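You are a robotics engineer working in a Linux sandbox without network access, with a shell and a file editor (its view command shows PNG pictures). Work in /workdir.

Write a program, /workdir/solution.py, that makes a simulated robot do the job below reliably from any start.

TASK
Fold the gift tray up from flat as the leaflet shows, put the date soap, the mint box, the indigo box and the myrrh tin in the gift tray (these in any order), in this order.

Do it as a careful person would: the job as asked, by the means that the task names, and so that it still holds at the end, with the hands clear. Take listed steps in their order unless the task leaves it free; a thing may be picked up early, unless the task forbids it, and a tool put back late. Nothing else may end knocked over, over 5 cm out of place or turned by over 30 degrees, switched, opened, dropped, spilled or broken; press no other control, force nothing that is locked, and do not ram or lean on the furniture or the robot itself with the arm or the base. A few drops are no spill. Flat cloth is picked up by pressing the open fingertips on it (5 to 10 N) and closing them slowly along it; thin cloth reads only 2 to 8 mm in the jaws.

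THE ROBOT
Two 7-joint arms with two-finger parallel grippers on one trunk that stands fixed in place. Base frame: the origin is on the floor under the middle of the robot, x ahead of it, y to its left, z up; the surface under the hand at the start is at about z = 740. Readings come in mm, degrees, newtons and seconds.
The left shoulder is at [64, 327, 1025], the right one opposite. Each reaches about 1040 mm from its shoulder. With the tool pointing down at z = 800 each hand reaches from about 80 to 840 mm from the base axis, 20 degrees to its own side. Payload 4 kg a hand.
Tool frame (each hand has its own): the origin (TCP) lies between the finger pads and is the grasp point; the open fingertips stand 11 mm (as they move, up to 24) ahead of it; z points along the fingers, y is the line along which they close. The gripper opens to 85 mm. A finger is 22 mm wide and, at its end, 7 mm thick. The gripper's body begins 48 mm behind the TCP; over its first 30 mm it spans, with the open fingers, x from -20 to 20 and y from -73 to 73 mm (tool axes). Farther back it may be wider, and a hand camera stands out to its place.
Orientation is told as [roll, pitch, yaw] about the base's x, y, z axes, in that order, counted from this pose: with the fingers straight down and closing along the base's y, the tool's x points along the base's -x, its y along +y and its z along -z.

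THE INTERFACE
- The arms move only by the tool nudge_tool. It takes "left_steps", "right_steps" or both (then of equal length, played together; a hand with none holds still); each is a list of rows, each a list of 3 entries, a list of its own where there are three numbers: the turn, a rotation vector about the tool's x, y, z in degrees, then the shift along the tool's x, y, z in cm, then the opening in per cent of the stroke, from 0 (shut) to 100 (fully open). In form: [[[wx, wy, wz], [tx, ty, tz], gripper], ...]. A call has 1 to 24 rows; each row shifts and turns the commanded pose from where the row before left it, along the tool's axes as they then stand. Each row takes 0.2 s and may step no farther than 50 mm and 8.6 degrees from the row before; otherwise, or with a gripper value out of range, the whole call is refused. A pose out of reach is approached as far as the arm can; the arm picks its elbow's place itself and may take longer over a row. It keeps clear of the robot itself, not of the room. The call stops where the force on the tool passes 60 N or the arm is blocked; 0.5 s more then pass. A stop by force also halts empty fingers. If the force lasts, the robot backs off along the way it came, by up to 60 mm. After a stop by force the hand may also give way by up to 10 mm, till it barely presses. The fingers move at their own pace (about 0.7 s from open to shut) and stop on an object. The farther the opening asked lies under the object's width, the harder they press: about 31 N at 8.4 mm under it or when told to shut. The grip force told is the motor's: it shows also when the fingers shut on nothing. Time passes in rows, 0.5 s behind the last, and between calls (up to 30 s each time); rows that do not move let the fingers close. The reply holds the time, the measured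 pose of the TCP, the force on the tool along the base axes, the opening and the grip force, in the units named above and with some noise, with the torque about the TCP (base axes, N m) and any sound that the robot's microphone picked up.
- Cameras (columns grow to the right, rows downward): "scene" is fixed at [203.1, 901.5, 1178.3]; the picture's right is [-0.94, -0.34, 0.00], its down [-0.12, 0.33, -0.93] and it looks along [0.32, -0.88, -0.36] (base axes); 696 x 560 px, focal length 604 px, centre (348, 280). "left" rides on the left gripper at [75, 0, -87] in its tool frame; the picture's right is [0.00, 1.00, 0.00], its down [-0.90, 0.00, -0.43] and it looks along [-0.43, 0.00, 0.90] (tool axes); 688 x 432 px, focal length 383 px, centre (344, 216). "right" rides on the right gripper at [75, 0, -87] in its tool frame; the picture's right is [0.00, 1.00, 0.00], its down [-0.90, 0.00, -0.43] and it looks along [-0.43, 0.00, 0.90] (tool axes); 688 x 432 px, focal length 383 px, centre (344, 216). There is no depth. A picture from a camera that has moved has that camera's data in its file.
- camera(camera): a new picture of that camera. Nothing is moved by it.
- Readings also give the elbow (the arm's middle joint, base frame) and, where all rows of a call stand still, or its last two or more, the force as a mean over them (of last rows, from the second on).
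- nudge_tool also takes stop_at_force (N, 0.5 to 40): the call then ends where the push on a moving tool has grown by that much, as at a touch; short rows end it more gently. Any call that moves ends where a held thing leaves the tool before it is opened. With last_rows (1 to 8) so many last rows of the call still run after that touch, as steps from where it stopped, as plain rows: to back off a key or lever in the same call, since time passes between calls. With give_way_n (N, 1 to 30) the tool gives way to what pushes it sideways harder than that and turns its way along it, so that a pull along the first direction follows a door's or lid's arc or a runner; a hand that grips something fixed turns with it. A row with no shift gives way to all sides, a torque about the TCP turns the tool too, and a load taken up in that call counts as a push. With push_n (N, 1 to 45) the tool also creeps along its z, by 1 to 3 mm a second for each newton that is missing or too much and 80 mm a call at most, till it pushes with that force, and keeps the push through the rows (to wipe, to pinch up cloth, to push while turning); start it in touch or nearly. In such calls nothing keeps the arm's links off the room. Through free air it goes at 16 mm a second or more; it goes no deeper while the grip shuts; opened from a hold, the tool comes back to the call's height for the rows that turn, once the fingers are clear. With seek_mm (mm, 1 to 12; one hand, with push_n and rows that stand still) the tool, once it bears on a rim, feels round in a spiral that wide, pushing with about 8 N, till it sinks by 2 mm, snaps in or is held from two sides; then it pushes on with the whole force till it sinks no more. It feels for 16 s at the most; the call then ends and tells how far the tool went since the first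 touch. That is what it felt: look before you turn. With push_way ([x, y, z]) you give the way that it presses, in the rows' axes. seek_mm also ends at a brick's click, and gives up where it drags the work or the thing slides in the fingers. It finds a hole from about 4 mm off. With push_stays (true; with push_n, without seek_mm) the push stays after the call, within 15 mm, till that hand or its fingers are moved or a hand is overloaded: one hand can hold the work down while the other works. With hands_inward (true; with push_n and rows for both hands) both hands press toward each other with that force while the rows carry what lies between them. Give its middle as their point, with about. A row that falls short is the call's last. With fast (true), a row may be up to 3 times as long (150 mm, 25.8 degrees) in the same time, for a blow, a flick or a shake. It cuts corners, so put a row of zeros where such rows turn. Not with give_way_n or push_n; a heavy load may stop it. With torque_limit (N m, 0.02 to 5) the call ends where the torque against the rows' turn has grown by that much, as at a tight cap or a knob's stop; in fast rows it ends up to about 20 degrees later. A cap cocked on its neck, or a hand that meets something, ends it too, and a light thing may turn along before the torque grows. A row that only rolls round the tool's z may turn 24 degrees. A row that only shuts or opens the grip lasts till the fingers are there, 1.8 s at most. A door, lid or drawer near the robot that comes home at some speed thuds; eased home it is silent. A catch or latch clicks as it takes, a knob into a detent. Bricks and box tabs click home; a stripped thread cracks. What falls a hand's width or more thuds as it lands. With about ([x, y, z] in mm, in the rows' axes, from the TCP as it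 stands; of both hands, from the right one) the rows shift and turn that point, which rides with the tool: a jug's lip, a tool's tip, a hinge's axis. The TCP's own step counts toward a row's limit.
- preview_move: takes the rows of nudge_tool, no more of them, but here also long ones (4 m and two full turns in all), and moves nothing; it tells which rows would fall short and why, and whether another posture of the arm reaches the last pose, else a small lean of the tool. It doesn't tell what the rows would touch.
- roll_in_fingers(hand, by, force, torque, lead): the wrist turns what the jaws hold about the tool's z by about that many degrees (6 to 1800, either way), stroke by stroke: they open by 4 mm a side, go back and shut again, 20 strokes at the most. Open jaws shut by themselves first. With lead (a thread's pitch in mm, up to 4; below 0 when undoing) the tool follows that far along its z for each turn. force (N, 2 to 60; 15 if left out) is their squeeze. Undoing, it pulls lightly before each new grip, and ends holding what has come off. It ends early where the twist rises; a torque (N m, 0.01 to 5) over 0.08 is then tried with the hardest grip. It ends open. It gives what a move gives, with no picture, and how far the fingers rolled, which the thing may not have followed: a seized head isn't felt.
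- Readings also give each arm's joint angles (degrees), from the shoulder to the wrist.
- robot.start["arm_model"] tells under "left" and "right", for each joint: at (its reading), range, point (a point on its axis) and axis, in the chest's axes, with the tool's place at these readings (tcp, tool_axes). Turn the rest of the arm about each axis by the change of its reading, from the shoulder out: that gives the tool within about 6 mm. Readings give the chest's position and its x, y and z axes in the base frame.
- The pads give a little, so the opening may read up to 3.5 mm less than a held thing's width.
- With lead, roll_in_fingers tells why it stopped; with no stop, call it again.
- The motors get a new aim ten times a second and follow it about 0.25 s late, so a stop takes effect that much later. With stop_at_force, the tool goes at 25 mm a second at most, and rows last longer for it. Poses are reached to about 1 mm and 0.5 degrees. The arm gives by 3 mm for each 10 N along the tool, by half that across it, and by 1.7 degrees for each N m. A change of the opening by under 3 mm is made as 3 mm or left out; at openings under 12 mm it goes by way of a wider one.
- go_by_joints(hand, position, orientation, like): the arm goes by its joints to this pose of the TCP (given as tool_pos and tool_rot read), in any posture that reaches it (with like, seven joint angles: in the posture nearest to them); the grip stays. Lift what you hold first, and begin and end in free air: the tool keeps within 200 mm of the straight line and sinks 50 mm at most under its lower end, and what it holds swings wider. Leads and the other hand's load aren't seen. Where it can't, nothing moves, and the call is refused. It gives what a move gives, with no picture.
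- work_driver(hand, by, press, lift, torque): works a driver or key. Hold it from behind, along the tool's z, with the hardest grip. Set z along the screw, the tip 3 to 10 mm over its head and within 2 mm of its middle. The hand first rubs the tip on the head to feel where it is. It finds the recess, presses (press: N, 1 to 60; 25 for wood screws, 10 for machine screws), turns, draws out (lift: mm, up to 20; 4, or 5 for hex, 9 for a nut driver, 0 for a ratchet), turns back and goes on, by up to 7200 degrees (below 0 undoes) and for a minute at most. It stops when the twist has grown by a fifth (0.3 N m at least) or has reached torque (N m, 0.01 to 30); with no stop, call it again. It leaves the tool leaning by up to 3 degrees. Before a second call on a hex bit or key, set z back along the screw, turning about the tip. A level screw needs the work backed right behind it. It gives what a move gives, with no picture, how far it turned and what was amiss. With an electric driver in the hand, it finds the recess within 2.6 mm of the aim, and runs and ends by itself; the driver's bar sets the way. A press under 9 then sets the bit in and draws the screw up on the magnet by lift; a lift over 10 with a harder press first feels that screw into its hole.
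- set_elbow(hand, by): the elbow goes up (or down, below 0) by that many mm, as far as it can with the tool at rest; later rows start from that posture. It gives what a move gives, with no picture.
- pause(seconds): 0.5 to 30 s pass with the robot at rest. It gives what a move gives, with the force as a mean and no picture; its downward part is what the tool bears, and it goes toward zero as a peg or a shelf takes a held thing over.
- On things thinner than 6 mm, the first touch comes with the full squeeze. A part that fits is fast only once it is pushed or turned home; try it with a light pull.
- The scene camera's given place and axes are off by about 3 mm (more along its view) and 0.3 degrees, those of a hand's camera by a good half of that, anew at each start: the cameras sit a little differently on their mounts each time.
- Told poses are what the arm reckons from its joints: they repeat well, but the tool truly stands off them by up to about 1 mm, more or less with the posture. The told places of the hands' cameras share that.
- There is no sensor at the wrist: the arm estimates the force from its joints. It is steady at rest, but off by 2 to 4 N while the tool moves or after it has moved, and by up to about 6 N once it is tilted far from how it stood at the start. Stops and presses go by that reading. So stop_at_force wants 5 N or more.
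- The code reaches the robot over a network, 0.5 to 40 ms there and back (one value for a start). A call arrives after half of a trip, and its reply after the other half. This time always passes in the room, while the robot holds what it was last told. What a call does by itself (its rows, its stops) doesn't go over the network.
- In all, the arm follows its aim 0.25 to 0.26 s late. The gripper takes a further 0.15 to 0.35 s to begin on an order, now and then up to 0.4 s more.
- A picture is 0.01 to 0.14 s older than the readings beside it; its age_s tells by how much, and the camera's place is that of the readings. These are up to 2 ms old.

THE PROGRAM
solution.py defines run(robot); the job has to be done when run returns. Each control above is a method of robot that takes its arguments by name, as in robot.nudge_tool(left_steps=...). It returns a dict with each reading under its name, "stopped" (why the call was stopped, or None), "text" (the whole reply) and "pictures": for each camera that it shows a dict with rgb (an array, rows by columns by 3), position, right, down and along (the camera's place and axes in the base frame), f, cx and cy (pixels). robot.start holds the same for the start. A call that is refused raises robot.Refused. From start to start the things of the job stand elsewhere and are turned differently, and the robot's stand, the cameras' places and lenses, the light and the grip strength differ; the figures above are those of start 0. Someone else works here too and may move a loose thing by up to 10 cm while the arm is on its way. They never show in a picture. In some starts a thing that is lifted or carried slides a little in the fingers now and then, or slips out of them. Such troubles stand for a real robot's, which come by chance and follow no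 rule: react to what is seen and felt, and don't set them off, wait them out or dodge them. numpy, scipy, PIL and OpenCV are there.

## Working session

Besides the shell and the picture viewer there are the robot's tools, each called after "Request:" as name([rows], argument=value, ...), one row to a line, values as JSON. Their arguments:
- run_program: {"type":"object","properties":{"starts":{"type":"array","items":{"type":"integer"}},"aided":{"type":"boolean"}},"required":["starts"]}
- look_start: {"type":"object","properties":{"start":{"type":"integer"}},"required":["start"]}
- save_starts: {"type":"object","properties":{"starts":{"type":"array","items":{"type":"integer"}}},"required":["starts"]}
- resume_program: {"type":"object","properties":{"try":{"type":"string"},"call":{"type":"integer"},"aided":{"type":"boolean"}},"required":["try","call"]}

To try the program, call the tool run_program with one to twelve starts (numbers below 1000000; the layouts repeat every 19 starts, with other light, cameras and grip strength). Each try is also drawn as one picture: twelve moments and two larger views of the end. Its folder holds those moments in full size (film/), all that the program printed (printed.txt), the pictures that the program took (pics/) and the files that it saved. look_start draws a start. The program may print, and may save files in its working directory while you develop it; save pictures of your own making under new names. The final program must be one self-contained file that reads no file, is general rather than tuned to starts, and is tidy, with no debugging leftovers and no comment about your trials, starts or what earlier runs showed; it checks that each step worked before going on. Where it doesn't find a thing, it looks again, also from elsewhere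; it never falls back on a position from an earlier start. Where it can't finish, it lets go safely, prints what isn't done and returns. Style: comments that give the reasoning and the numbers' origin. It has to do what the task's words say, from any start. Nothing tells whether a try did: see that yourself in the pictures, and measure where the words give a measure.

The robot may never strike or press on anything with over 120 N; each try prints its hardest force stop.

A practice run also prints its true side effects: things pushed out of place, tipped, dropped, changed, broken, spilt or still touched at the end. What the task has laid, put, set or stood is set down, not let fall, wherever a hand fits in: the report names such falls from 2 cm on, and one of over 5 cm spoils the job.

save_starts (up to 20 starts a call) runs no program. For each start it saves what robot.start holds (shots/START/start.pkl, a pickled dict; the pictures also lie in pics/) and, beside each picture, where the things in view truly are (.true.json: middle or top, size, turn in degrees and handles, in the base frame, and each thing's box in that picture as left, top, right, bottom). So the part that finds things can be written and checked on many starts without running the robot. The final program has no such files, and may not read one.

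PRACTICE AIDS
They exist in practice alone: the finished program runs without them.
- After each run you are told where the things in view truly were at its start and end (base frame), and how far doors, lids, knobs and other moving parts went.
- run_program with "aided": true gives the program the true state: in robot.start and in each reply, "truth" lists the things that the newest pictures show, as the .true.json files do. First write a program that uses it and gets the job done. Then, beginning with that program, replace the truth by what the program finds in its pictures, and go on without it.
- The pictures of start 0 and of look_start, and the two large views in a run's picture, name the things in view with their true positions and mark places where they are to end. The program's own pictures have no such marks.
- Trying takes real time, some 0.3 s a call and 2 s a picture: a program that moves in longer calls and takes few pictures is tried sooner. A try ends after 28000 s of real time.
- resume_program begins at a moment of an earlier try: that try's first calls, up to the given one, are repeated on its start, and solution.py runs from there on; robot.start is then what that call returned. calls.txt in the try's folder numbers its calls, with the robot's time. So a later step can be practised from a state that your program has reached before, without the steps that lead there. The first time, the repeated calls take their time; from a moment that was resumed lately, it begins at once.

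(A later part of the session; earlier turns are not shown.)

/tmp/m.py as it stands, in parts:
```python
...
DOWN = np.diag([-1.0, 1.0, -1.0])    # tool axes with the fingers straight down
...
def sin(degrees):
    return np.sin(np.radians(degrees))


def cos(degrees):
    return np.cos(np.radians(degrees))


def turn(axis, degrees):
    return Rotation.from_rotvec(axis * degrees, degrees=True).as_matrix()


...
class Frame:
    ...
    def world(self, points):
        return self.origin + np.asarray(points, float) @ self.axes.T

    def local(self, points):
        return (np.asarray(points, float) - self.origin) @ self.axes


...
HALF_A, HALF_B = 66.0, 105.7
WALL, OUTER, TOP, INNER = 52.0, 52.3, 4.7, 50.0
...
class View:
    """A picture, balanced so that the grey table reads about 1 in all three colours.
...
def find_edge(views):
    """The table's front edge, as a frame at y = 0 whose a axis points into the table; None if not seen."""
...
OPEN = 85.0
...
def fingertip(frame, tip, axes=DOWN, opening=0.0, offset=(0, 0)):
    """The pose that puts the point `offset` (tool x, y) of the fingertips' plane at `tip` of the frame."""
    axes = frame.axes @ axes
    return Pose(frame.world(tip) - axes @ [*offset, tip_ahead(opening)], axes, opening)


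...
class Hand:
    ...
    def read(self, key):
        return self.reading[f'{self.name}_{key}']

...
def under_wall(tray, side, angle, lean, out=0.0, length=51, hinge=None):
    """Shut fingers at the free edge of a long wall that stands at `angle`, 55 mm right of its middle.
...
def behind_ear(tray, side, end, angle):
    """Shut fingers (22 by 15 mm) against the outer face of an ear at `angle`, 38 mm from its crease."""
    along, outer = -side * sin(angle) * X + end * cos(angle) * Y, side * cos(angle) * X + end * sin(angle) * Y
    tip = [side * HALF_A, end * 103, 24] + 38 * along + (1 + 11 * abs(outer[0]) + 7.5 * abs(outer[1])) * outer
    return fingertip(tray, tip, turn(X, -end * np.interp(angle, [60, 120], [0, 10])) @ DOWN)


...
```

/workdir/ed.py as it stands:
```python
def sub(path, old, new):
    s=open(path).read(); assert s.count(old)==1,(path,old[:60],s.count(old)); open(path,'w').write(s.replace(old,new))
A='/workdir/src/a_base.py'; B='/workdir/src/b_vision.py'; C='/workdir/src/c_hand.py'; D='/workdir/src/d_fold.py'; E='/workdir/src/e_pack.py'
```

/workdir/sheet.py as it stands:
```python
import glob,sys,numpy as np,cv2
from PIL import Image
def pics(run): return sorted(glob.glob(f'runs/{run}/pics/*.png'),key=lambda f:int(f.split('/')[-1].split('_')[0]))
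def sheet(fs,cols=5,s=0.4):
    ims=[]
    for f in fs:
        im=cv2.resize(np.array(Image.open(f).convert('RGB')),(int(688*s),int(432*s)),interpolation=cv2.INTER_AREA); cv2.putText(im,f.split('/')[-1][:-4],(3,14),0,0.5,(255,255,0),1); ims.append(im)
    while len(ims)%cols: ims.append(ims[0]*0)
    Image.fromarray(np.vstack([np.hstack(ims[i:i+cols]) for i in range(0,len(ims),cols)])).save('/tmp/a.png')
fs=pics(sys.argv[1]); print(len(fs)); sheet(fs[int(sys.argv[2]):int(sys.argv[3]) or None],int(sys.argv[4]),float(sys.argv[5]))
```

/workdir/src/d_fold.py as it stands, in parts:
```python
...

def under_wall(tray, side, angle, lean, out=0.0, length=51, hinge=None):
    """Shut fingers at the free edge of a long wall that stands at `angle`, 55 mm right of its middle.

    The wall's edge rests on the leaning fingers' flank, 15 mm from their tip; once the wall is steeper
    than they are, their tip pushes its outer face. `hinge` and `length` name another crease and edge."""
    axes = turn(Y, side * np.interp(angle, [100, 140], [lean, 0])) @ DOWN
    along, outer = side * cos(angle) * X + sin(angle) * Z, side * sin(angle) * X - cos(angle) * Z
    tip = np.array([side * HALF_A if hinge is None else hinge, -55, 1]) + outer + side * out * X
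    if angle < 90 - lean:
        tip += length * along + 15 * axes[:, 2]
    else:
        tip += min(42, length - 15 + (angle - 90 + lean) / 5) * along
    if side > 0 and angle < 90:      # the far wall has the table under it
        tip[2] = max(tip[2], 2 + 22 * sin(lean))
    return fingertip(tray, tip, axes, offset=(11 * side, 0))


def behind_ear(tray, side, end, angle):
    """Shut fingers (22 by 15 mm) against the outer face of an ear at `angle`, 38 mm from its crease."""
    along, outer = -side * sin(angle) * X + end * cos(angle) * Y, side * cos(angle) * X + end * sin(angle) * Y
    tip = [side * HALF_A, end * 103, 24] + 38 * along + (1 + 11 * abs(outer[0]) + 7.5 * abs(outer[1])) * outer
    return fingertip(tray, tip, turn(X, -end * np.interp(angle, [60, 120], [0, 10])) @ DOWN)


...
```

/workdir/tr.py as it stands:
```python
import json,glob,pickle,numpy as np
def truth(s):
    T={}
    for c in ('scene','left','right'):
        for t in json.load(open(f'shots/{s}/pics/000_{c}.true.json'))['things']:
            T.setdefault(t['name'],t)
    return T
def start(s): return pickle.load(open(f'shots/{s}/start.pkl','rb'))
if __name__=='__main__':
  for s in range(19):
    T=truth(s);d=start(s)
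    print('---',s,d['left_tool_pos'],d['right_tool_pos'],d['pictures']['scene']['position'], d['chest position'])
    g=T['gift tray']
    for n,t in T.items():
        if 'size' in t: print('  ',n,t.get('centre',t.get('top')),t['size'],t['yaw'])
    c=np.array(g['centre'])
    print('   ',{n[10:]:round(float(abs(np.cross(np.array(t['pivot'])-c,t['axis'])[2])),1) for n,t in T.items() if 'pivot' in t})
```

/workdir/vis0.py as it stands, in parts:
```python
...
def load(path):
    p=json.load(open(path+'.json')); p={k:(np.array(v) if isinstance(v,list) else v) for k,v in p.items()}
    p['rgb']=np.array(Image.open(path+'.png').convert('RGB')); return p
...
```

View /tmp/b.png

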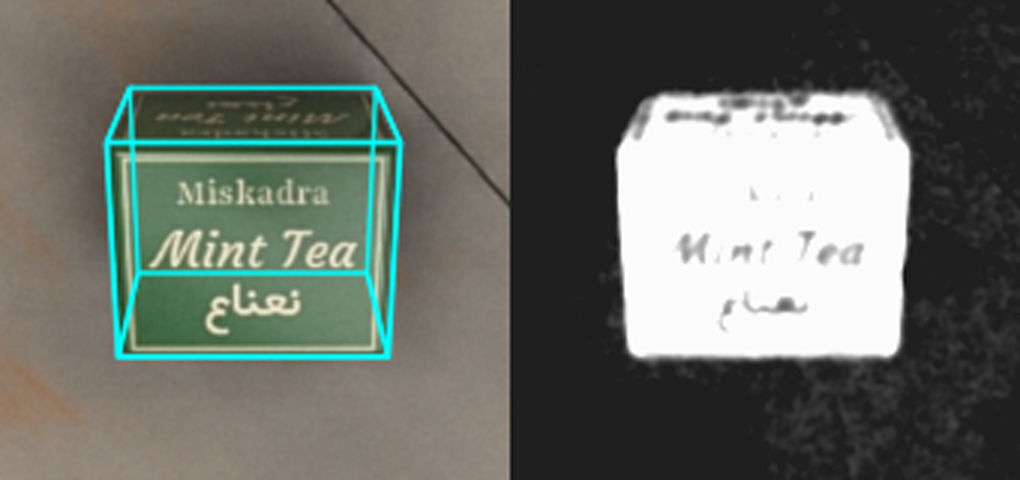

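View /tmp/c.png

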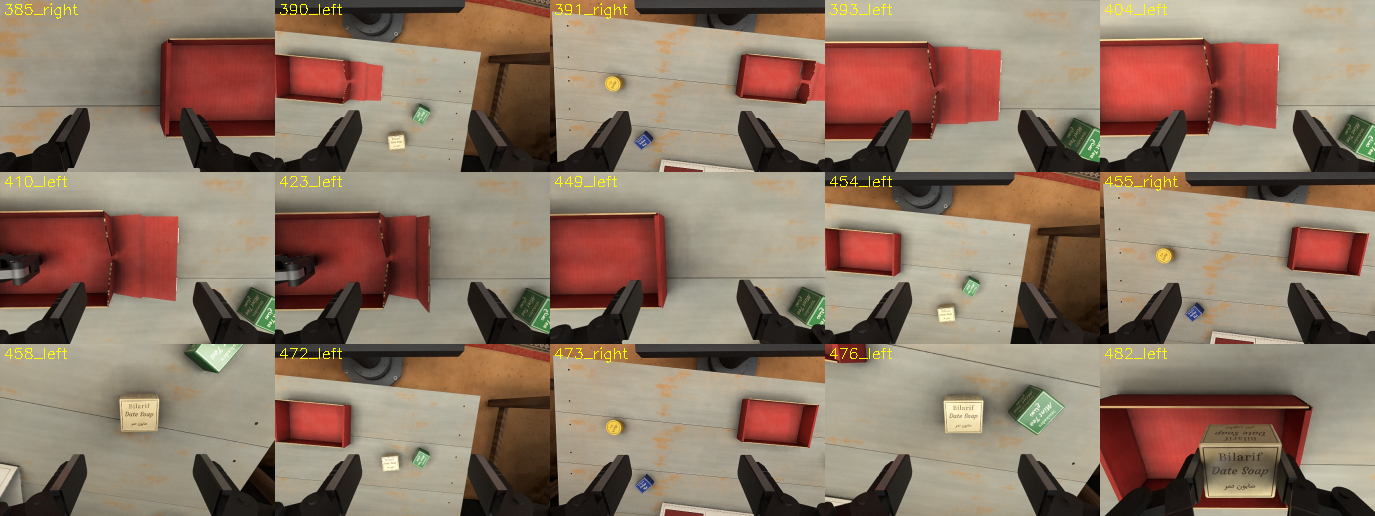

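View /tmp/a.png

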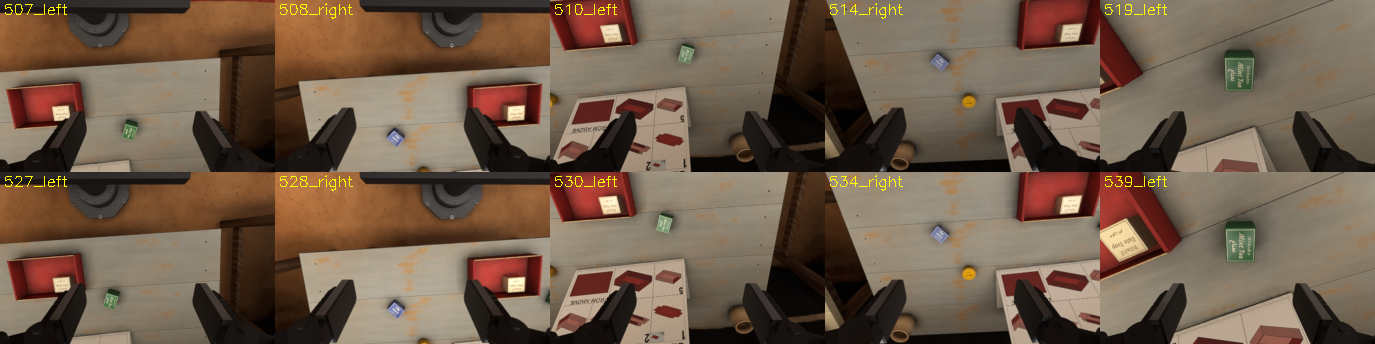

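```bash
cd /workdir && cat > /tmp/t.py <<'E'
from off import *
import os
from tr import truth
def pic(f):
    d=json.load(open(f[:-3]+'json')); d['rgb']=np.array(Image.open(f).convert('RGB')); return d
done={}
for d in sorted(glob.glob('runs/04[1-6]*')+glob.glob('runs/051*'))[::-1]:
    k=int(d.split('start')[1])%19
    if k in done: continue
    fs=sorted((f for f in glob.glob(d+'/pics/*.png') if '/000_' not in f),key=lambda f:int(f.split('/')[-1].split('_')[0]))[:2]
    e=find_edge([View(pic(f)) for f in fs])
    if e is None: continue
    T=truth(k); done[k]=(round(e.world((0,-55,0))[0]),round(e.origin[0]),round(e.yaw,1),k,e.local(T['gift tray']['centre'])[:2].round().tolist(),e.local(T['leaflet']['centre'])[:2].round().tolist() if 'leaflet' in T else None)
for v in sorted(done.values()): print(*v)
E
./py /tmp/t.py; grep -h " rim " runs/04[3-6]*/log.txt | cut -d'|' -f1 | awk '{print $5,$4}' | sort -n | head -5
```

```text
204 207 -4.1 14 [194.0, -164.0] [481.0, -153.0]
207 209 -2.2 11 [199.0, -4.0] [474.0, 85.0]
232 233 -0.7 1 [140.0, 33.0] None
244 250 -6.0 16 [162.0, -62.0] None
245 239 6.7 17 [147.0, 25.0] None
245 247 -1.8 3 [192.0, -95.0] None
249 243 6.0 5 [188.0, -83.0] None
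252 251 1.3 10 [175.0, -71.0] None
263 265 -2.7 2 [172.0, -36.0] None
273 267 6.6 13 [216.0, 36.0] None
311 306 5.0 12 [118.0, -47.0] None
340 333 6.5 15 [221.0, -56.0] None
348 346 2.4 0 [244.0, 101.0] None
353 359 -6.2 7 [226.0, 6.0] None
355 360 -5.0 6 [215.0, -136.0] None
358 352 6.1 9 [229.0, 70.0] None
362 359 3.5 8 [156.0, -73.0] None
369 368 1.2 18 [232.0, 78.0] None
384 378 6.5 4 [180.0, -58.0] None
7.0 7.7
7.7 10.1
7.9 9.9
8.0 6.7
30.0 11.4
```

```bash
cd /workdir && python - <<'E'
from ed import *
s=open(C).read()
i=s.index("def under_wall("); j=s.index("def behind_ear(")
s=s[:i]+'''def under_rim(tray, hinge, angle, out=0.0):
    """One finger of the open hand under the card's near rim, 55 mm right of its middle, with all that lies on
    this side of the crease at `hinge` raised by `angle`.

    The finger leans by 20 degrees, which keeps its mate clear above the card, and the rim rests on its pad,
    15 mm from the tip. Turned this way it takes only 14 mm of the gap between the table and the robot."""
    axes = turn(Y, -20) @ turn(Z, -90) @ DOWN
    rim = [hinge - out, -55, 1] + turn(Y, angle) @ [-hinge - HALF_A - WALL + 1, 0, -1]
    return fingertip(tray, rim + 15 * axes[:, 2], axes, OPEN, (0, -OPEN / 2))


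def behind_wall(tray, side, angle, out=0.0):
    """Shut fingers at the free edge of a long wall that stands at `angle`, 55 mm right of its middle.

    The wall's edge rests on the fingers' flank, 15 mm from their tip; once the wall is steeper than they are,
    their tip pushes its outer face. They lean by 12 degrees, so their far corner is 5 mm lower than the tip."""
    axes = turn(Y, side * np.interp(angle, [100, 140], [12, 0])) @ DOWN
    along, outer = side * cos(angle) * X + sin(angle) * Z, side * sin(angle) * X - cos(angle) * Z
    tip = [side * (HALF_A + out), -55, 1] + outer
    tip += (WALL - 1) * along + 15 * axes[:, 2] if angle < 78 else np.interp(angle, [78, 108], [36, 42]) * along
    tip[2] = max(tip[2], 6.6)
    return fingertip(tray, tip, axes, offset=(11 * side, 0))


'''+s[j:] if 0 else s
print(i,j)
E
grep -n "def under_wall" src/*.py; python sheet.py 051_start58 30 45 5 0.4
```

```text
src/d_fold.py:5:def under_wall(tray, side, angle, lean, out=0.0, length=51, hinge=None):
93Traceback (most recent call last):
  File "<stdin>", line 3, in <module>
ValueError: substring not found
```

View /tmp/a.png

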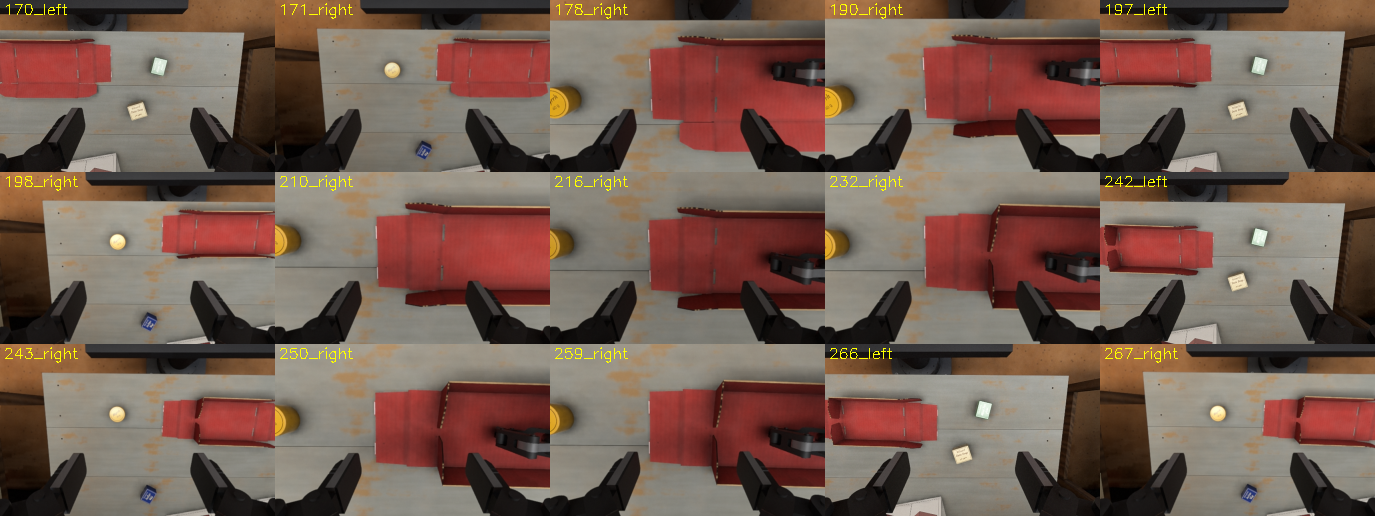

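```bash
cd /workdir && ls && cmp solution.py solution_v1.py && wc solution.py && cat build.sh
```

```text
__pycache__
build.sh
ed.py
exp.py
exp_full.py
lib0.py
lib1.py
lib2.py
mkstate.py
mock.py
mont.py
off.py
pics
py
replay.py
runs
sheet.py
shots
sl.sh
solution.py
solution_v1.py
src
src_bak1
src_bak2
src_bak3
src_bak4
start0
ti.py
tr.py
tv2.py
vis0.py
 1221  8147 63084 solution.py
#!/bin/bash
cd /workdir
if [ $# = 0 ]; then cat src/[a-e]_*.py | grep -v 'self\.note(' | python -c "import sys; print(sys.stdin.read().replace('    def note(self, *what):\n        pass\n\n',''),end='')" > solution.py
else cat src/[a-e]_*.py > solution.py; fi
for f in "$@"; do cat src/$f.py >> solution.py; done
python -m py_compile solution.py
```

```bash
cd /workdir && cat src/a_base.py src/c_hand.py
```

```text
"""Folds the gift tray up from its flat blank and packs the four gifts into it.

The blank has a floor, two long walls with an ear at each end, and two end flaps (outer wall, top strip, inner
wall with two tabs). As the leaflet shows, the long walls go up, the ears swing in, and each flap rolls over its
ears till its tabs click into the floor. One hand holds the floor down while the other one folds.

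All places come from the hand cameras: the outline of a model is fitted to the edges in their pictures.
Units are mm, degrees, newtons and seconds.
"""
from collections import namedtuple
from contextlib import contextmanager, suppress

import cv2
import numpy as np
from scipy.ndimage import map_coordinates
from scipy.spatial.transform import Rotation

TABLE = 740.0                        # height of the table top (task text)
PLATE = 165.0                        # x where the plate that carries the arms ends, level with the table
X, Y, Z = np.eye(3)
DOWN = np.diag([-1.0, 1.0, -1.0])    # tool axes with the fingers straight down


class Trouble(Exception):
    """A step did not go as it should."""


def sin(degrees):
    return np.sin(np.radians(degrees))


def cos(degrees):
    return np.cos(np.radians(degrees))


def turn(axis, degrees):
    return Rotation.from_rotvec(axis * degrees, degrees=True).as_matrix()


def wrap(degrees, period=180):
    return (degrees + period / 2) % period - period / 2


class Frame:
    """Axes that lie on the table: a (about ahead), b (about to the left) and the height."""

    def __init__(self, x, y, yaw):
        self.origin, self.yaw, self.axes = np.array([x, y, TABLE]), yaw, turn(Z, yaw)

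    def world(self, points):
        return self.origin + np.asarray(points, float) @ self.axes.T

    def local(self, points):
        return (np.asarray(points, float) - self.origin) @ self.axes


# ---------------------------------------------------------------- moving

Pose = namedtuple('Pose', 'at axes opening')     # of the TCP; the opening in mm
OPEN = 85.0
CAMERA = np.array([75.0, 0, -87])                # in the tool frame (task text)
POSTURE = [-10, 30, -45, 83, 21, 76, 144]        # elbow up and outward; the arms' angles mirror each other


def tip_ahead(opening):
    """How far the fingertips stand ahead of the TCP: they swing on 57 mm links, from 24 mm to 11 mm."""
    return np.sqrt(57 ** 2 - (opening / 2 - 6) ** 2) - 32.8


def fingertip(frame, tip, axes=DOWN, opening=0.0, offset=(0, 0)):
    """The pose that puts the point `offset` (tool x, y) of the fingertips' plane at `tip` of the frame."""
    axes = frame.axes @ axes
    return Pose(frame.world(tip) - axes @ [*offset, tip_ahead(opening)], axes, opening)


def camera_pose(eye, pitch, yaw=0):
    """The pose that puts the camera at `eye`. It looks 25 degrees ahead of the fingers, less the pitch."""
    axes = turn(Z, yaw) @ turn(Y, pitch) @ DOWN
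    return Pose(eye - axes @ CAMERA, axes, OPEN)


def shifted(pose, shift):
    return pose._replace(at=pose.at + shift)


def arc(pose_at, start, stop, step=6):
    return [pose_at(t) for t in np.linspace(start, stop, int(abs(stop - start) / step) + 2)]


class Hand:
    def __init__(self, robot, name):
        self.robot, self.name, self.side = robot, name, 1 if name == 'left' else -1
        self.reading, self.fix, self.clicks, self.carrying = robot.start, np.zeros(6), 0, False
        self.shoulder = np.add(robot.start['chest position'], robot.start['arm_model'][name]['point'][1])
        self.aim = self.measured(OPEN)
        self.rest = camera_pose(np.array([330, self.side * 300, TABLE + 520]), 16)

    def read(self, key):
        return self.reading[f'{self.name}_{key}']

    def measured(self, opening):
        axes = Rotation.from_euler('xyz', self.read('tool_rot'), degrees=True).as_matrix() @ DOWN
        return Pose(np.array(self.read('tool_pos'), float), axes, opening)

    def sync(self):
        self.aim = self.measured(self.aim.opening)

    def take(self, reply):
        self.reading = reply
        self.clicks += sum(line.count('click') for line in reply['text'].splitlines() if 'heard' in line)
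        return reply['stopped']

    def rows(self, way):
        """The steps from the present aim through these poses, as the robot's controls take them."""
        return {f'{self.name}_steps': [[Rotation.from_matrix(a.axes.T @ b.axes).as_rotvec(degrees=True).tolist(),
                                        (a.axes.T @ (b.at - a.at) / 10).tolist(), float(b.opening / OPEN * 100)]
                                       for a, b in zip([self.aim, *way], way)]}

    def reaches(self, *way):
        """The wrist lies 310 mm behind the TCP and can be 243 to 735 mm from the shoulder (arm model); keep 20
        in hand. Whether the joints' ranges allow the way, the robot tells itself."""
        return (all(263 < np.linalg.norm(p.at - 310 * p.axes[:, 2] - self.shoulder) < 715 for p in way)
                and 'fall short' not in self.robot.preview_move(**self.rows(way))['text'])

    def follow(self, way, step=45, twist=8, **options):
        """Moves through the poses in rows of at most `step` mm and `twist` degrees; returns why it stopped."""
        todo = []
        for a, b in zip([self.aim] + way, way):
            spin = Rotation.from_matrix(a.axes.T @ b.axes).as_rotvec(degrees=True)
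            count = int(max(np.linalg.norm(b.at - a.at) / step, np.linalg.norm(spin) / twist, 1e-9) - 1e-9) + 1
            todo += [Pose(a.at + (b.at - a.at) * t, a.axes @ turn(spin, t), b.opening)
                     for t in np.arange(1, count + 1) / count]
        while todo:
            part, todo = todo[:24], todo[24:]
            why = self.take(self.robot.nudge_tool(**self.rows(part), **options))
            self.aim = part[-1]
            if why or 'push_n' in options:
                self.sync()
            if why and 'left the tool' in why and not self.carrying:
                # Coming off the card reads like a lost load; go on from the nearest row.
                nearest = np.argmin([np.linalg.norm(p.at - self.aim.at) for p in part])
                return self.follow(part[min(nearest + 1, len(part) - 1):] + todo, step, twist, **options)
            if why:
                return why
        return None

    def travel(self, pose, step=45):
        """Through free air. After a push the arm's aim lies deeper than it reads, so it may take two goes."""
        for _ in range(3):
            self.sync()
            why = self.follow([pose], step)
            if why:
                raise Trouble(f'the {self.name} hand was stopped: {why}')
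            self.sync()
            if np.linalg.norm(self.aim.at - pose.at) < 4 and np.trace(self.aim.axes.T @ pose.axes) > 2.997:
                return
        raise Trouble(f'the {self.name} hand does not reach {pose.at.round()}')

    def feel(self, way, force=20, step=10):
        """A slow move near things that should meet little resistance."""
        if self.follow(way, step, 5, stop_at_force=force):
            raise Trouble(f'the {self.name} hand met something at {self.aim.at.round()}')

    def come_down(self, pose, height=90):
        self.travel(shifted(pose, height * Z))
        self.feel([pose], 12, step=20)

    def grip(self, opening):
        self.follow([self.aim._replace(opening=opening)])

    def rise(self, height=130, step=45):
        self.sync()
        self.travel(shifted(self.aim, max(TABLE + height - self.aim.at[2], 0) * Z), step)

    def wait(self, seconds):
        self.take(self.robot.pause(seconds=seconds))

    def holds(self):
        """Fingers that have lost their load close on to the opening that was asked."""
        return self.read('opening') > self.aim.opening + 1.5 and self.read('grip_force') > 5

    def let_go(self):
        """After trouble: lowers what it still carries, opens a grip, and backs out along the fingers."""
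        self.wait(0.5)
        self.sync()
        if self.carrying and self.holds():
            self.follow([shifted(self.aim, (TABLE + 25 - self.aim.at[2]) * Z)], 10, stop_at_force=6)
        self.carrying = False
        if self.holds():
            self.grip(min(self.read('opening') + 20, OPEN))
        if self.aim.at[2] < TABLE + 125:
            self.follow([shifted(self.aim, -70 * self.aim.axes[:, 2])], 10, stop_at_force=35)

    def retire(self):
        """Back to its own side, high above the table, and into the usual posture."""
        self.sync()
        if np.linalg.norm(self.aim.at - self.rest.at) < 5:
            return
        if self.aim.at[2] < TABLE + 125:
            self.rise()
        self.follow([self.rest])
        try:
            self.take(self.robot.go_by_joints(
                hand=self.name, position=self.rest.at.tolist(), like=POSTURE,
                orientation=Rotation.from_matrix(self.rest.axes @ DOWN).as_euler('xyz', degrees=True).tolist()))
        except self.robot.Refused:
            pass        # the posture that it has will do
        self.sync()

    def press(self, frame, a, b, axes=DOWN, force=20, opening=OPEN):
        """Sets both fingertips on the card and leaves them pressing. Two points keep it from turning."""
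        def tips(height):
            return fingertip(frame, (a, b, height), axes, opening)
        self.travel(tips(110))
        self.feel([tips(14)], 12, step=20)
        if not self.follow([tips(-5)], 5, stop_at_force=6):
            raise Trouble('the card is not under the fingers')
        self.follow([self.aim] * 4, push_n=force, push_stays=True, push_way=(-self.aim.axes[2]).tolist())

    def view(self, pose=None):
        if pose:
            self.travel(pose)
        return View(self.robot.camera(camera=self.name)['pictures'][self.name], self.fix)
```

```bash
cd /workdir && cat src/d_fold.py
```

```text
# ---------------------------------------------------------------- poses of the fingers

def under_wall(tray, side, angle, lean, out=0.0, length=51, hinge=None):
    """Shut fingers at the free edge of a long wall that stands at `angle`, 55 mm right of its middle.

    The wall's edge rests on the leaning fingers' flank, 15 mm from their tip; once the wall is steeper
    than they are, their tip pushes its outer face. `hinge` and `length` name another crease and edge."""
    axes = turn(Y, side * np.interp(angle, [100, 140], [lean, 0])) @ DOWN
    along, outer = side * cos(angle) * X + sin(angle) * Z, side * sin(angle) * X - cos(angle) * Z
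    tip = np.array([side * HALF_A if hinge is None else hinge, -55, 1]) + outer + side * out * X
    if angle < 90 - lean:
        tip += length * along + 15 * axes[:, 2]
    else:
        tip += min(42, length - 15 + (angle - 90 + lean) / 5) * along
    if side > 0 and angle < 90:      # the far wall has the table under it
        tip[2] = max(tip[2], 2 + 22 * sin(lean))
    return fingertip(tray, tip, axes, offset=(11 * side, 0))


def behind_ear(tray, side, end, angle):
    """Shut fingers (22 by 15 mm) against the outer face of an ear at `angle`, 38 mm from its crease."""
    along, outer = -side * sin(angle) * X + end * cos(angle) * Y, side * cos(angle) * X + end * sin(angle) * Y
    tip = [side * HALF_A, end * 103, 24] + 38 * along + (1 + 11 * abs(outer[0]) + 7.5 * abs(outer[1])) * outer
    return fingertip(tray, tip, turn(X, -end * np.interp(angle, [60, 120], [0, 10])) @ DOWN)


def tipping(tray, end, angle, opening=0.0):
    """The grip on the far long wall, 45 mm from one end, with the tray tipped about that end's crease."""
    tip, crease = turn(X, -end * angle), np.array([0, end * HALF_B, 0])
    return fingertip(tray, crease + tip @ [HALF_A, -end * 45, 18], tip @ turn(Z, end * 90) @ DOWN, opening)


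def on_flap(outer, top, slope, length, off=1.0):
    """A point of an end flap in side view: (inward from the floor's crease, height). The outer wall stands
    at `outer`, the top strip is folded by `top`, the inner wall slopes by `slope` from flat; the point
    lies `length` along the inner wall and `off` to its outer side."""
    def way(angle):
        return np.array([-cos(angle), sin(angle)])
    return [0, 1] + OUTER * way(outer) + TOP * way(outer + top) + length * way(slope) + off * way(slope - 90)


def at_end(tray, end, point, tilt, opening, beyond):
    """Fingers that close along the tray, tilted outward, at a point in that side view. The point lies
    `beyond` mm inward of the inner pad's face: -opening is the outer pad's face."""
    return fingertip(tray, (0, end * (HALF_B - point[0]), point[1]), turn(X, -end * tilt) @ DOWN, opening,
                     (0, -end * (opening / 2 + beyond)))


def span_of(item, yaw):
    """The item's width between the jaws of a hand at this yaw."""
    return item['size'][1 if abs(wrap(yaw - item['yaw'])) < 45 else 0]


def grasp_pose(item, frame, lean, opening):
    """Pads 22 mm down the item's sides, with their tips 10 to 16 mm over the table; a lean is about the
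    closing line."""
    axes = turn(Y, lean) @ DOWN
    tips = np.clip(item['size'][2] - 22, 10, 16)
    return fingertip(frame, (tips + 10) * Z + 10 * axes[:, 2], axes, opening)


# ---------------------------------------------------------------- the job

class Job:
    def __init__(self, robot):
        self.robot, self.hands = robot, {1: Hand(robot, 'left'), -1: Hand(robot, 'right')}
        self.tray, self.edge, self.bare, self.items, self.packed = None, None, None, {}, {}
        self.overbend = 150.0      # bent this far, a crease springs back to about 90 degrees
        self.upset = set()         # the items that had a mishap, and may no longer stand upright
        self.doubt = []            # the creases that a step, if it breaks off, may leave at any angle

    def note(self, *what):
        pass

    @property
    def frame(self):
        return frame_of(self.tray)

    # ------------------------------------------------------------ looking

    def rest(self):
        for hand in sorted(self.hands.values(), key=lambda h: -h.aim.at[2]):
            hand.retire()

    def vantages(self):
        """Pairs of views of the whole table, from one place after another."""
        self.rest()
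        yield [hand.view() for hand in self.hands.values()]
        for x, y, height, pitch in ((450, 280, 520, 0), (380, 460, 480, 16), (400, 150, 480, 5), (560, 380, 440, 0)):
            views = []
            for hand in self.hands.values():
                views.append(hand.view(camera_pose(np.array([x, hand.side * y, TABLE + height]), pitch)))
                hand.retire()
            yield views

    def track(self, views, doubt=(), rough=False):
        """Updates the tray's state from these views; the creases in `doubt` may be at any angle. Views from
        afar are `rough`, good to 10 mm: they only count if they show that something has changed."""
        def fit(state):
            for key in doubt:
                state = {**state, key: scan_crease(views, state, key, range(-30, 135, 5))}
            # A long wall springs back to 93 degrees at most; a steeper guess would hide it over the floor for good.
            state = {**state, **{('wall', side): min(state['wall', side], 93) for side in SIGNS}}
            # Untouched creases are flat and locked ones square; the others may have crept a little.
            spread = {key: 12 if key[0] == 'ear' else 3 for key in FLAT if state[key] not in (0, 90)}
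            spread.update(dict.fromkeys(doubt, 8), x=10, y=10, yaw=5)
            return fit_outline([(v, v.rim) for v in views], tray_faces, state, spread, 0.4)
        state, share, error = fit(self.tray)
        if share < 0.85:
            moved = search_tray(views, self.tray, 128, self.tray['yaw'] + np.arange(-44, 45, 4))
            state, share, error = max((state, share, error), fit(moved), key=lambda result: result[1])
        self.note('track', state, share, error)
        if share < 0.55 or max(error['x'], error['y']) > 3:
            raise Trouble('the tray is not to be seen')
        shift = np.hypot(state['x'] - self.tray['x'], state['y'] - self.tray['y'])
        if not rough or doubt or shift > 10 or abs(state['yaw'] - self.tray['yaw']) > 3:
            self.tray = state

    def look(self, hand, doubt=()):
        """A close look at the half of the tray on this hand's side, clear of the other hand."""
        view = hand.view(camera_pose(self.frame.world((-40, hand.side * 150, 260)), 16, self.edge.yaw))
        self.track([view], doubt)
        return view

    def sizes(self, name):
        return stances(name) if name in self.upset else [SIZES[name]]

    def survey(self):
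        """Finds the tray and every item that is not packed yet, and at first the table's edge."""
        seen, found, located, first = [], {}, False, self.bare is None
        wanted = [name for name in SIZES if name not in self.packed]
        for views in self.vantages():
            seen += views
            self.edge = self.edge or find_edge(seen)
            if not self.edge:
                continue
            for name in wanted:
                results = [find_item(view, name, self.edge, self.sizes(name)) for view in views]
                found[name] = max(found.get(name, (None, 0)), *results, key=lambda result: result[1])
            if first and len(seen) < 4:
                continue        # the first look around needs the far half of the table too
            if first and not located:       # anywhere within the arms' reach, at any turn
                self.tray = search_tray(seen, dict(FLAT, x=500, y=0, yaw=0), 320, range(-90, 90, 4))
            with suppress(Trouble):
                if not located:
                    self.track(seen, self.doubt, rough=not first)
                located = True
            if located and all(found[name][1] > 0.85 for name in wanted):
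                break
        if first and located:
            self.bare = bare_table(seen)
        self.items.update({name: state for name, (state, _) in found.items() if state})
        self.note('survey', found)
        missing = [name for name in wanted if not found.get(name, [None])[0]] + ['tray'] * (not located)
        if missing:
            raise Trouble(f'cannot find the {", ".join(missing)}')

    def calibrate(self):
        """The cameras sit some mm off on their mounts. Seen with the hand turned three ways, the flat blank can
        only agree with itself if that error is taken out; these views also place the table's edge finely."""
        def faces(state, view):
            view.mount(np.array([state[key] for key in mount], float))
            return tray_faces(state, view)
        mount, squarely = dict(enumerate((3, 3, 4, 0.3, 0.3, 0.3))), []
        for hand in self.hands.values():
            views = []
            for yaw, b in ((0, 150), (80, 40), (160, 0)):
                facing = self.tray['yaw'] + hand.side * yaw
                eye = self.frame.world((0, hand.side * b, 260)) - 40 * turn(Z, facing)[:, 0]
                views.append(hand.view(camera_pose(eye, 16, facing)))
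            hand.retire()
            state, share, _ = fit_outline([(v, v.rim) for v in views], faces, {**self.tray, **dict.fromkeys(mount, 0)},
                                          {**mount, 'x': 10, 'y': 10, 'yaw': 5}, 0.4, (16, 12, 7, 4, 3, 4), spacing=20)
            if share < 0.7:
                raise Trouble('the views of the blank do not agree')
            hand.fix = np.array([state[key] for key in mount], float)
            self.tray = {key: state[key] for key in self.tray}
            squarely.append(views[0])
        self.edge = find_edge(squarely) or self.edge
        self.note('calibrated', self.tray, share)

    # ------------------------------------------------------------ sliding the card

    def overhang(self):
        """How far the near wall should jut over the table's edge: 14 mm, less where the gap to the robot's
        plate is so narrow that the finger, 24 mm as it leans, needs its share."""
        return np.clip(0.68 * (self.edge.world((0, -55, 0))[0] - PLATE - 24), 8, 14)

    def edge_site(self):
        return Frame(*self.edge.world((HALF_A + WALL - self.overhang(), 0, 0))[:2], self.edge.yaw)

    def inner_site(self):
        """For the ends the hands lean outward; nearer than x = 390 the wrists would come too near the shoulders."""
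        site = self.edge_site()
        return Frame(*site.world((max(390 - site.origin[0], 0), 0, 0))[:2], site.yaw)

    def slide_way(self, goal):
        """Frames from where the blank lies to the goal. A blank that must turn first comes toward the robot, as
        far as the edge allows, so that its corners do not swing into the leaflet behind it."""
        start, end, way = self.edge.local(self.frame.origin), self.edge.local(goal.origin), [self.frame]
        skew = wrap(self.tray['yaw'] - goal.yaw)
        outline = np.vstack(tray_panels(dict(self.tray, x=0, y=0, yaw=0)))
        for t in np.linspace(1, 0, int(abs(skew) / 6) + 2) if abs(skew) > 6 else [0]:
            extent = (outline @ turn(Z, skew * t)[0]).max() - outline[:, 0].max()
            a = min(end[0] + extent, max(start[0], end[0]))
            way.append(Frame(*self.edge.world((a, end[1] + (start[1] - end[1]) * t, 0))[:2], goal.yaw + skew * t))
        return way

    def slide(self, goal, within):
        """Drags the card under two fingertips till the middle of its near wall's right half is `within` mm.

        A panel bears on its corners, and the floor's lie too far apart for two fingers to turn it. So the flat
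        blank is taken by the end wall that has the longer way, and turns about the other one. It lags behind
        the fingers, by about a sixth of a turn: hence 25 degrees at a time, and a look after each."""
        self.make_room(goal)
        rim = (-HALF_A - WALL, -55, 0)
        for _ in range(10):
            a, b, _ = goal.local(self.frame.world(rim)) - rim
            if abs(a) < within and abs(b) < 25 and abs(wrap(self.tray['yaw'] - goal.yaw)) < within + 1:
                return
            way = [frame for frame in self.slide_way(goal) if abs(frame.yaw - self.tray['yaw']) < 28]
            flat = self.tray['wall', -1] < 25
            for end in sorted(SIGNS, key=lambda e: -abs(way[0].local(way[-1].world((0, 132 * e, 0)))[0])):
                hand, b = self.hands[end], 132 * end * flat
                poses = [fingertip(f, (0, b, 0), turn(Z, 90 * end * flat + (f.yaw - way[0].yaw) / 8) @ DOWN, OPEN)
                         for f in way]
                if hand.reaches(*poses):
                    break
            last = poses[-1].at - poses[-2].at
            poses[-1] = shifted(poses[-1], 1.2 * last / max(np.linalg.norm(last), 1))      # the arm gives by that much
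            self.hands[-end].retire()
            hand.press(way[0], 0, b, turn(Z, 90 * end * flat) @ DOWN, force=18)
            hand.follow([shifted(p, (hand.aim.at[2] - p.at[2]) * Z) for p in poses[1:]], 12, 3, push_n=18)
            hand.rise()
            self.tray.update(x=way[-1].origin[0], y=way[-1].origin[1], yaw=way[-1].yaw)
            self.look(hand)
        raise Trouble('the card does not slide to its place')

    def hold(self, end, a=0, **how):
        """One hand holds the floor down while the hand at `end` looks at the tray: pressing shifts it a little."""
        worker, holder = self.hands[end], self.hands[-end]
        before = self.frame
        holder.press(before, a, -end * 43, **how)
        self.look(worker)
        if np.linalg.norm(before.origin - self.frame.origin) > 15:
            raise Trouble('the tray has moved')
        return worker, holder

    def hold_at_edge(self, a, **how):
        """Holds the blank with its near wall jutting out; returns also how far off it the finger can come down."""
        self.slide(self.edge_site(), 2 if self.overhang() < 14 else 3)
        self.hands[-1].retire()
        worker, holder = self.hold(-1, a, **how)
        rim = self.frame.world((-HALF_A - WALL, -55, 0))
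        room = rim[0] - PLATE - 24         # what the leaning finger leaves of the gap
        self.note('rim', -self.edge.local(rim)[0], room)
        if self.edge.local(rim)[0] > -6.5 or room < 3:
            raise Trouble('the near wall does not jut out as it should')
        return worker, holder, 6 + min(room / 2, 6)

    # ------------------------------------------------------------ folding

    def start_far_wall(self):
        """A fingertip cannot get under card that lies on the table. So the far wall is held flat while the rest
        of the blank is lifted by its jutting edge; the crease keeps a third of that, and the wall stands up."""
        def finger(angle, out=0.0):
            return under_wall(self.frame, -1, angle, 20, out, length=2 * HALF_A + 51, hinge=HALF_A)
        if self.tray['wall', 1] > 9:
            return
        worker, holder, out = self.hold_at_edge(88, axes=turn(Y, 20) @ DOWN, force=15)
        self.doubt = [('wall', 1)]
        worker.come_down(finger(0, out))
        worker.follow([finger(0)], 6)
        worker.follow(arc(finger, 0, 60, 4) + arc(finger, 60, 18, 5) + [finger(18, 30)])
        worker.rise()
        holder.rise()
        self.tray['wall', 1] = 20.0
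        self.look(worker, self.doubt)
        if self.tray['wall', 1] <= 9:
            raise Trouble('the far wall stays flat')

    def fold_wall(self, side):
        """Card springs back, so the wall is bent far beyond upright and kept there; it must stay within a few
        degrees of upright, or the end flaps will not pass the ears."""
        if self.tray['wall', side] > 87:
            return
        if side < 0 and self.tray['wall', side] < 25:
            worker, holder, out = self.hold_at_edge(28)
        else:
            (worker, holder), out = self.hold(-1, -28 * side), 12

        def finger(angle, out=0.0):
            return under_wall(self.frame, side, angle, 20 if side < 0 else 12, out)
        self.doubt = [('wall', side)]
        for _ in range(4):
            start = max(self.tray['wall', side] - 7, 0)
            worker.come_down(finger(start, out), 100)
            worker.follow([finger(start)], 6)
            worker.follow(arc(finger, start, self.overbend))
            worker.wait(8)
            worker.follow(arc(finger, self.overbend, 60, 8))
            worker.rise()
            self.tray.update({('wall', side): 88.0, ('ear', side, -1): -12.0, ('ear', side, 1): -12.0})
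            self.look(worker, self.doubt)
            rest, out = self.tray['wall', side], 12
            if rest > 87:
                holder.rise()
                return
            if rest < 45:
                break
            self.overbend = min(self.overbend + 91 - rest, 164)
        raise Trouble(f'a long wall stays at {rest:.0f} degrees')

    def fold_ears(self, end):
        """Swings both ears of one end inward, again well beyond their place."""
        sides = [side for side in SIGNS if self.tray['ear', side, end] < 60]
        if not sides:
            return
        self.slide(self.inner_site(), 12)
        worker, holder = self.hold(end)
        self.doubt = [('ear', side, end) for side in sides]
        for side in sides:
            def finger(angle):
                return behind_ear(self.frame, side, end, angle)
            worker.come_down(finger(-58))
            worker.follow(arc(finger, -58, 150, 10))
            worker.wait(5)
            worker.follow(arc(finger, 150, 55, 10))
            worker.rise()
            self.tray['ear', side, end] = 85.0
        self.look(worker, self.doubt)
        holder.rise()
        if min(self.tray['ear', side, end] for side in sides) < 60:
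            raise Trouble('an ear still stands out')

    def start_flap(self, end):
        """Tips the tray onto one end, so that the table bends the flap there; it stays up by some 20 degrees."""
        hand = self.hands[end]
        self.look(hand)
        hand.come_down(tipping(self.frame, end, 0, 38), 75)
        hand.grip(0)
        if not 0.8 < hand.read('opening') < 5:
            raise Trouble('the wall is not between the fingers')
        hand.follow(arc(lambda t: tipping(self.frame, end, t), 0, 52, 5))
        hand.wait(2)
        hand.follow(arc(lambda t: tipping(self.frame, end, t), 52, 0, 5))
        hand.grip(38)
        hand.rise()
        self.tray['outer', end] = 20.0
        self.look(hand, [('outer', end)])
        if self.tray['outer', end] < 12:
            raise Trouble('the end flap stays flat')

    def break_flap(self, hand, end):
        """Stands the flap up between the fingers, pinches it just below its top strip and bends it there:
        pushed further out, it would only give at the floor, where the lever is longest."""
        def fork(angle, tilt, opening, depth, out=0):
            point = on_flap(angle, 0, angle, 48.3) + depth * np.array([sin(tilt), -cos(tilt)]) - [out, 0]
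            return at_end(self.frame, end, point, tilt, opening, -opening)

        def pinched(outer, top, opening=0):
            point = on_flap(outer, top, outer + top, -5.7, 0)
            return at_end(self.frame, end, point, 90 - outer - top, opening, -opening / 2)
        start = min(self.tray['outer', end], 30)
        hand.come_down(fork(start, 30, 34, 20, out=42), 70)
        hand.feel([fork(*p) for p in ((start, 30, 34, 20), (35, 25, 34, 22), (50, 20, 34, 24), (65, 12, 30, 26),
                                      (78, 6, 24, 28), (88, 2, 18, 28), (89, 0, 18, 40), (89, 0, 18, 54))]
                  + [pinched(89, 0, 10)])
        hand.grip(0)
        self.note('pinched', hand.read('opening'))
        if not 0.8 < hand.read('opening') < 5:
            raise Trouble('the end flap is not between the fingers')
        hand.feel([pinched(*p) for p in ((75, 15), (60, 30), (45, 45), (30, 62), (18, 80), (12, 88))], 25)
        hand.wait(6)
        hand.feel([pinched(20, 70), pinched(26, 55)])
        hand.grip(26)
        hand.sync()
        hand.travel(shifted(hand.aim, -70 * hand.aim.axes[:, 2]))
        hand.rise(160)
        self.tray.update({('outer', end): 25.0, ('top', end): 47.0})
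        self.look(hand, [('top', end)])
        if self.tray['top', end] + self.tray['inner', end] < 30:
            raise Trouble('the end flap does not bend at its top')

    def roll_flap(self, hand, end):
        """The inner finger's back leads the inner wall over and down, while the outer finger brings the outer
        wall up; the last of it is the same finger's pad, as the fingers straddle the double wall."""
        def fork(outer, slope, tilt, opening, out=0):
            point = on_flap(outer, min(slope - outer - 5, 90), slope, 38) - [out, 0]
            return at_end(self.frame, end, point, tilt, opening, 7 if slope + tilt < 180 else 0)
        hand.come_down(fork(26, 75, 30, 46, out=25), 70)
        hand.feel([fork(*p) for p in ((26, 75, 30, 46), (42, 100, 30, 46), (55, 122, 32, 46), (66, 140, 35, 46),
                                      (78, 156, 35, 47), (88, 170, 33, 47))])
        hand.feel([fork(90, *p) for p in ((185, 22, 46), (200, 12, 42), (215, 4, 37), (230, 0, 31), (245, 0, 23))], 25)
        self.note('rolled')

    def lock_flap(self, hand, end):
        """Squeezes the double wall till its tabs stand over the slots, then presses its top till they click.

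        On their way the tabs jam on the floor, unless the pads draw the inner wall upward as they close. Then
        the pads ease off a little at a time, so that the tabs drop into the slots before the wall can swing back."""
        def astride(opening, height):
            return at_end(self.frame, end, (-1.5, height), 0, opening, -opening)
        hand.clicks = 0
        for _ in range(5):
            for opening, height in ((20, 14), (16, 14), (13, 15), (11, 17), (9, 19), (6, 21), (0, 23),
                                    (10, 17), (0, 17)):
                hand.follow([astride(opening, height)])
                self.note('squeeze', opening, hand.read('opening'))
            shut = hand.read('opening') < 8.5        # two walls with an ear between them read 6.5 mm
            for opening in (10, 25):
                hand.follow([astride(opening, 15)])
            if not shut:
                continue
            hand.rise(100)
            hand.travel(at_end(self.frame, end, (2.5, 62), 0, 0, 0))
            hand.follow([at_end(self.frame, end, (2.5, 46), 0, 0, 0)], 3, stop_at_force=10)
            hand.wait(1)
            self.note('pressed', hand.clicks)
            hand.rise(100)
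            if hand.clicks >= 2:
                return
            hand.come_down(astride(40, 14), 60)
        raise Trouble('the tabs do not click')

    def close_end(self, end):
        if self.tray['inner', end] > 75 and self.tray['outer', end] > 80:
            return
        self.slide(self.inner_site(), 12)
        self.doubt = [('outer', end), ('top', end)]
        if self.tray['outer', end] < 12:
            self.start_flap(end)
        worker, holder = self.hold(end, opening=42)      # wider, its knuckles would bear on the other end's wall
        if self.tray['top', end] + self.tray['inner', end] < 30:
            self.break_flap(worker, end)
        self.roll_flap(worker, end)
        self.lock_flap(worker, end)
        holder.rise()
        self.tray.update({(part, end): 90.0 for part in ('outer', 'top', 'inner')})
        self.tray.update({('ear', side, end): 90.0 for side in SIGNS})
        self.look(worker, [('outer', end)])
        if self.tray['outer', end] <= 80:
            raise Trouble('the end has sprung open')
        self.tray['outer', end] = 90.0
```

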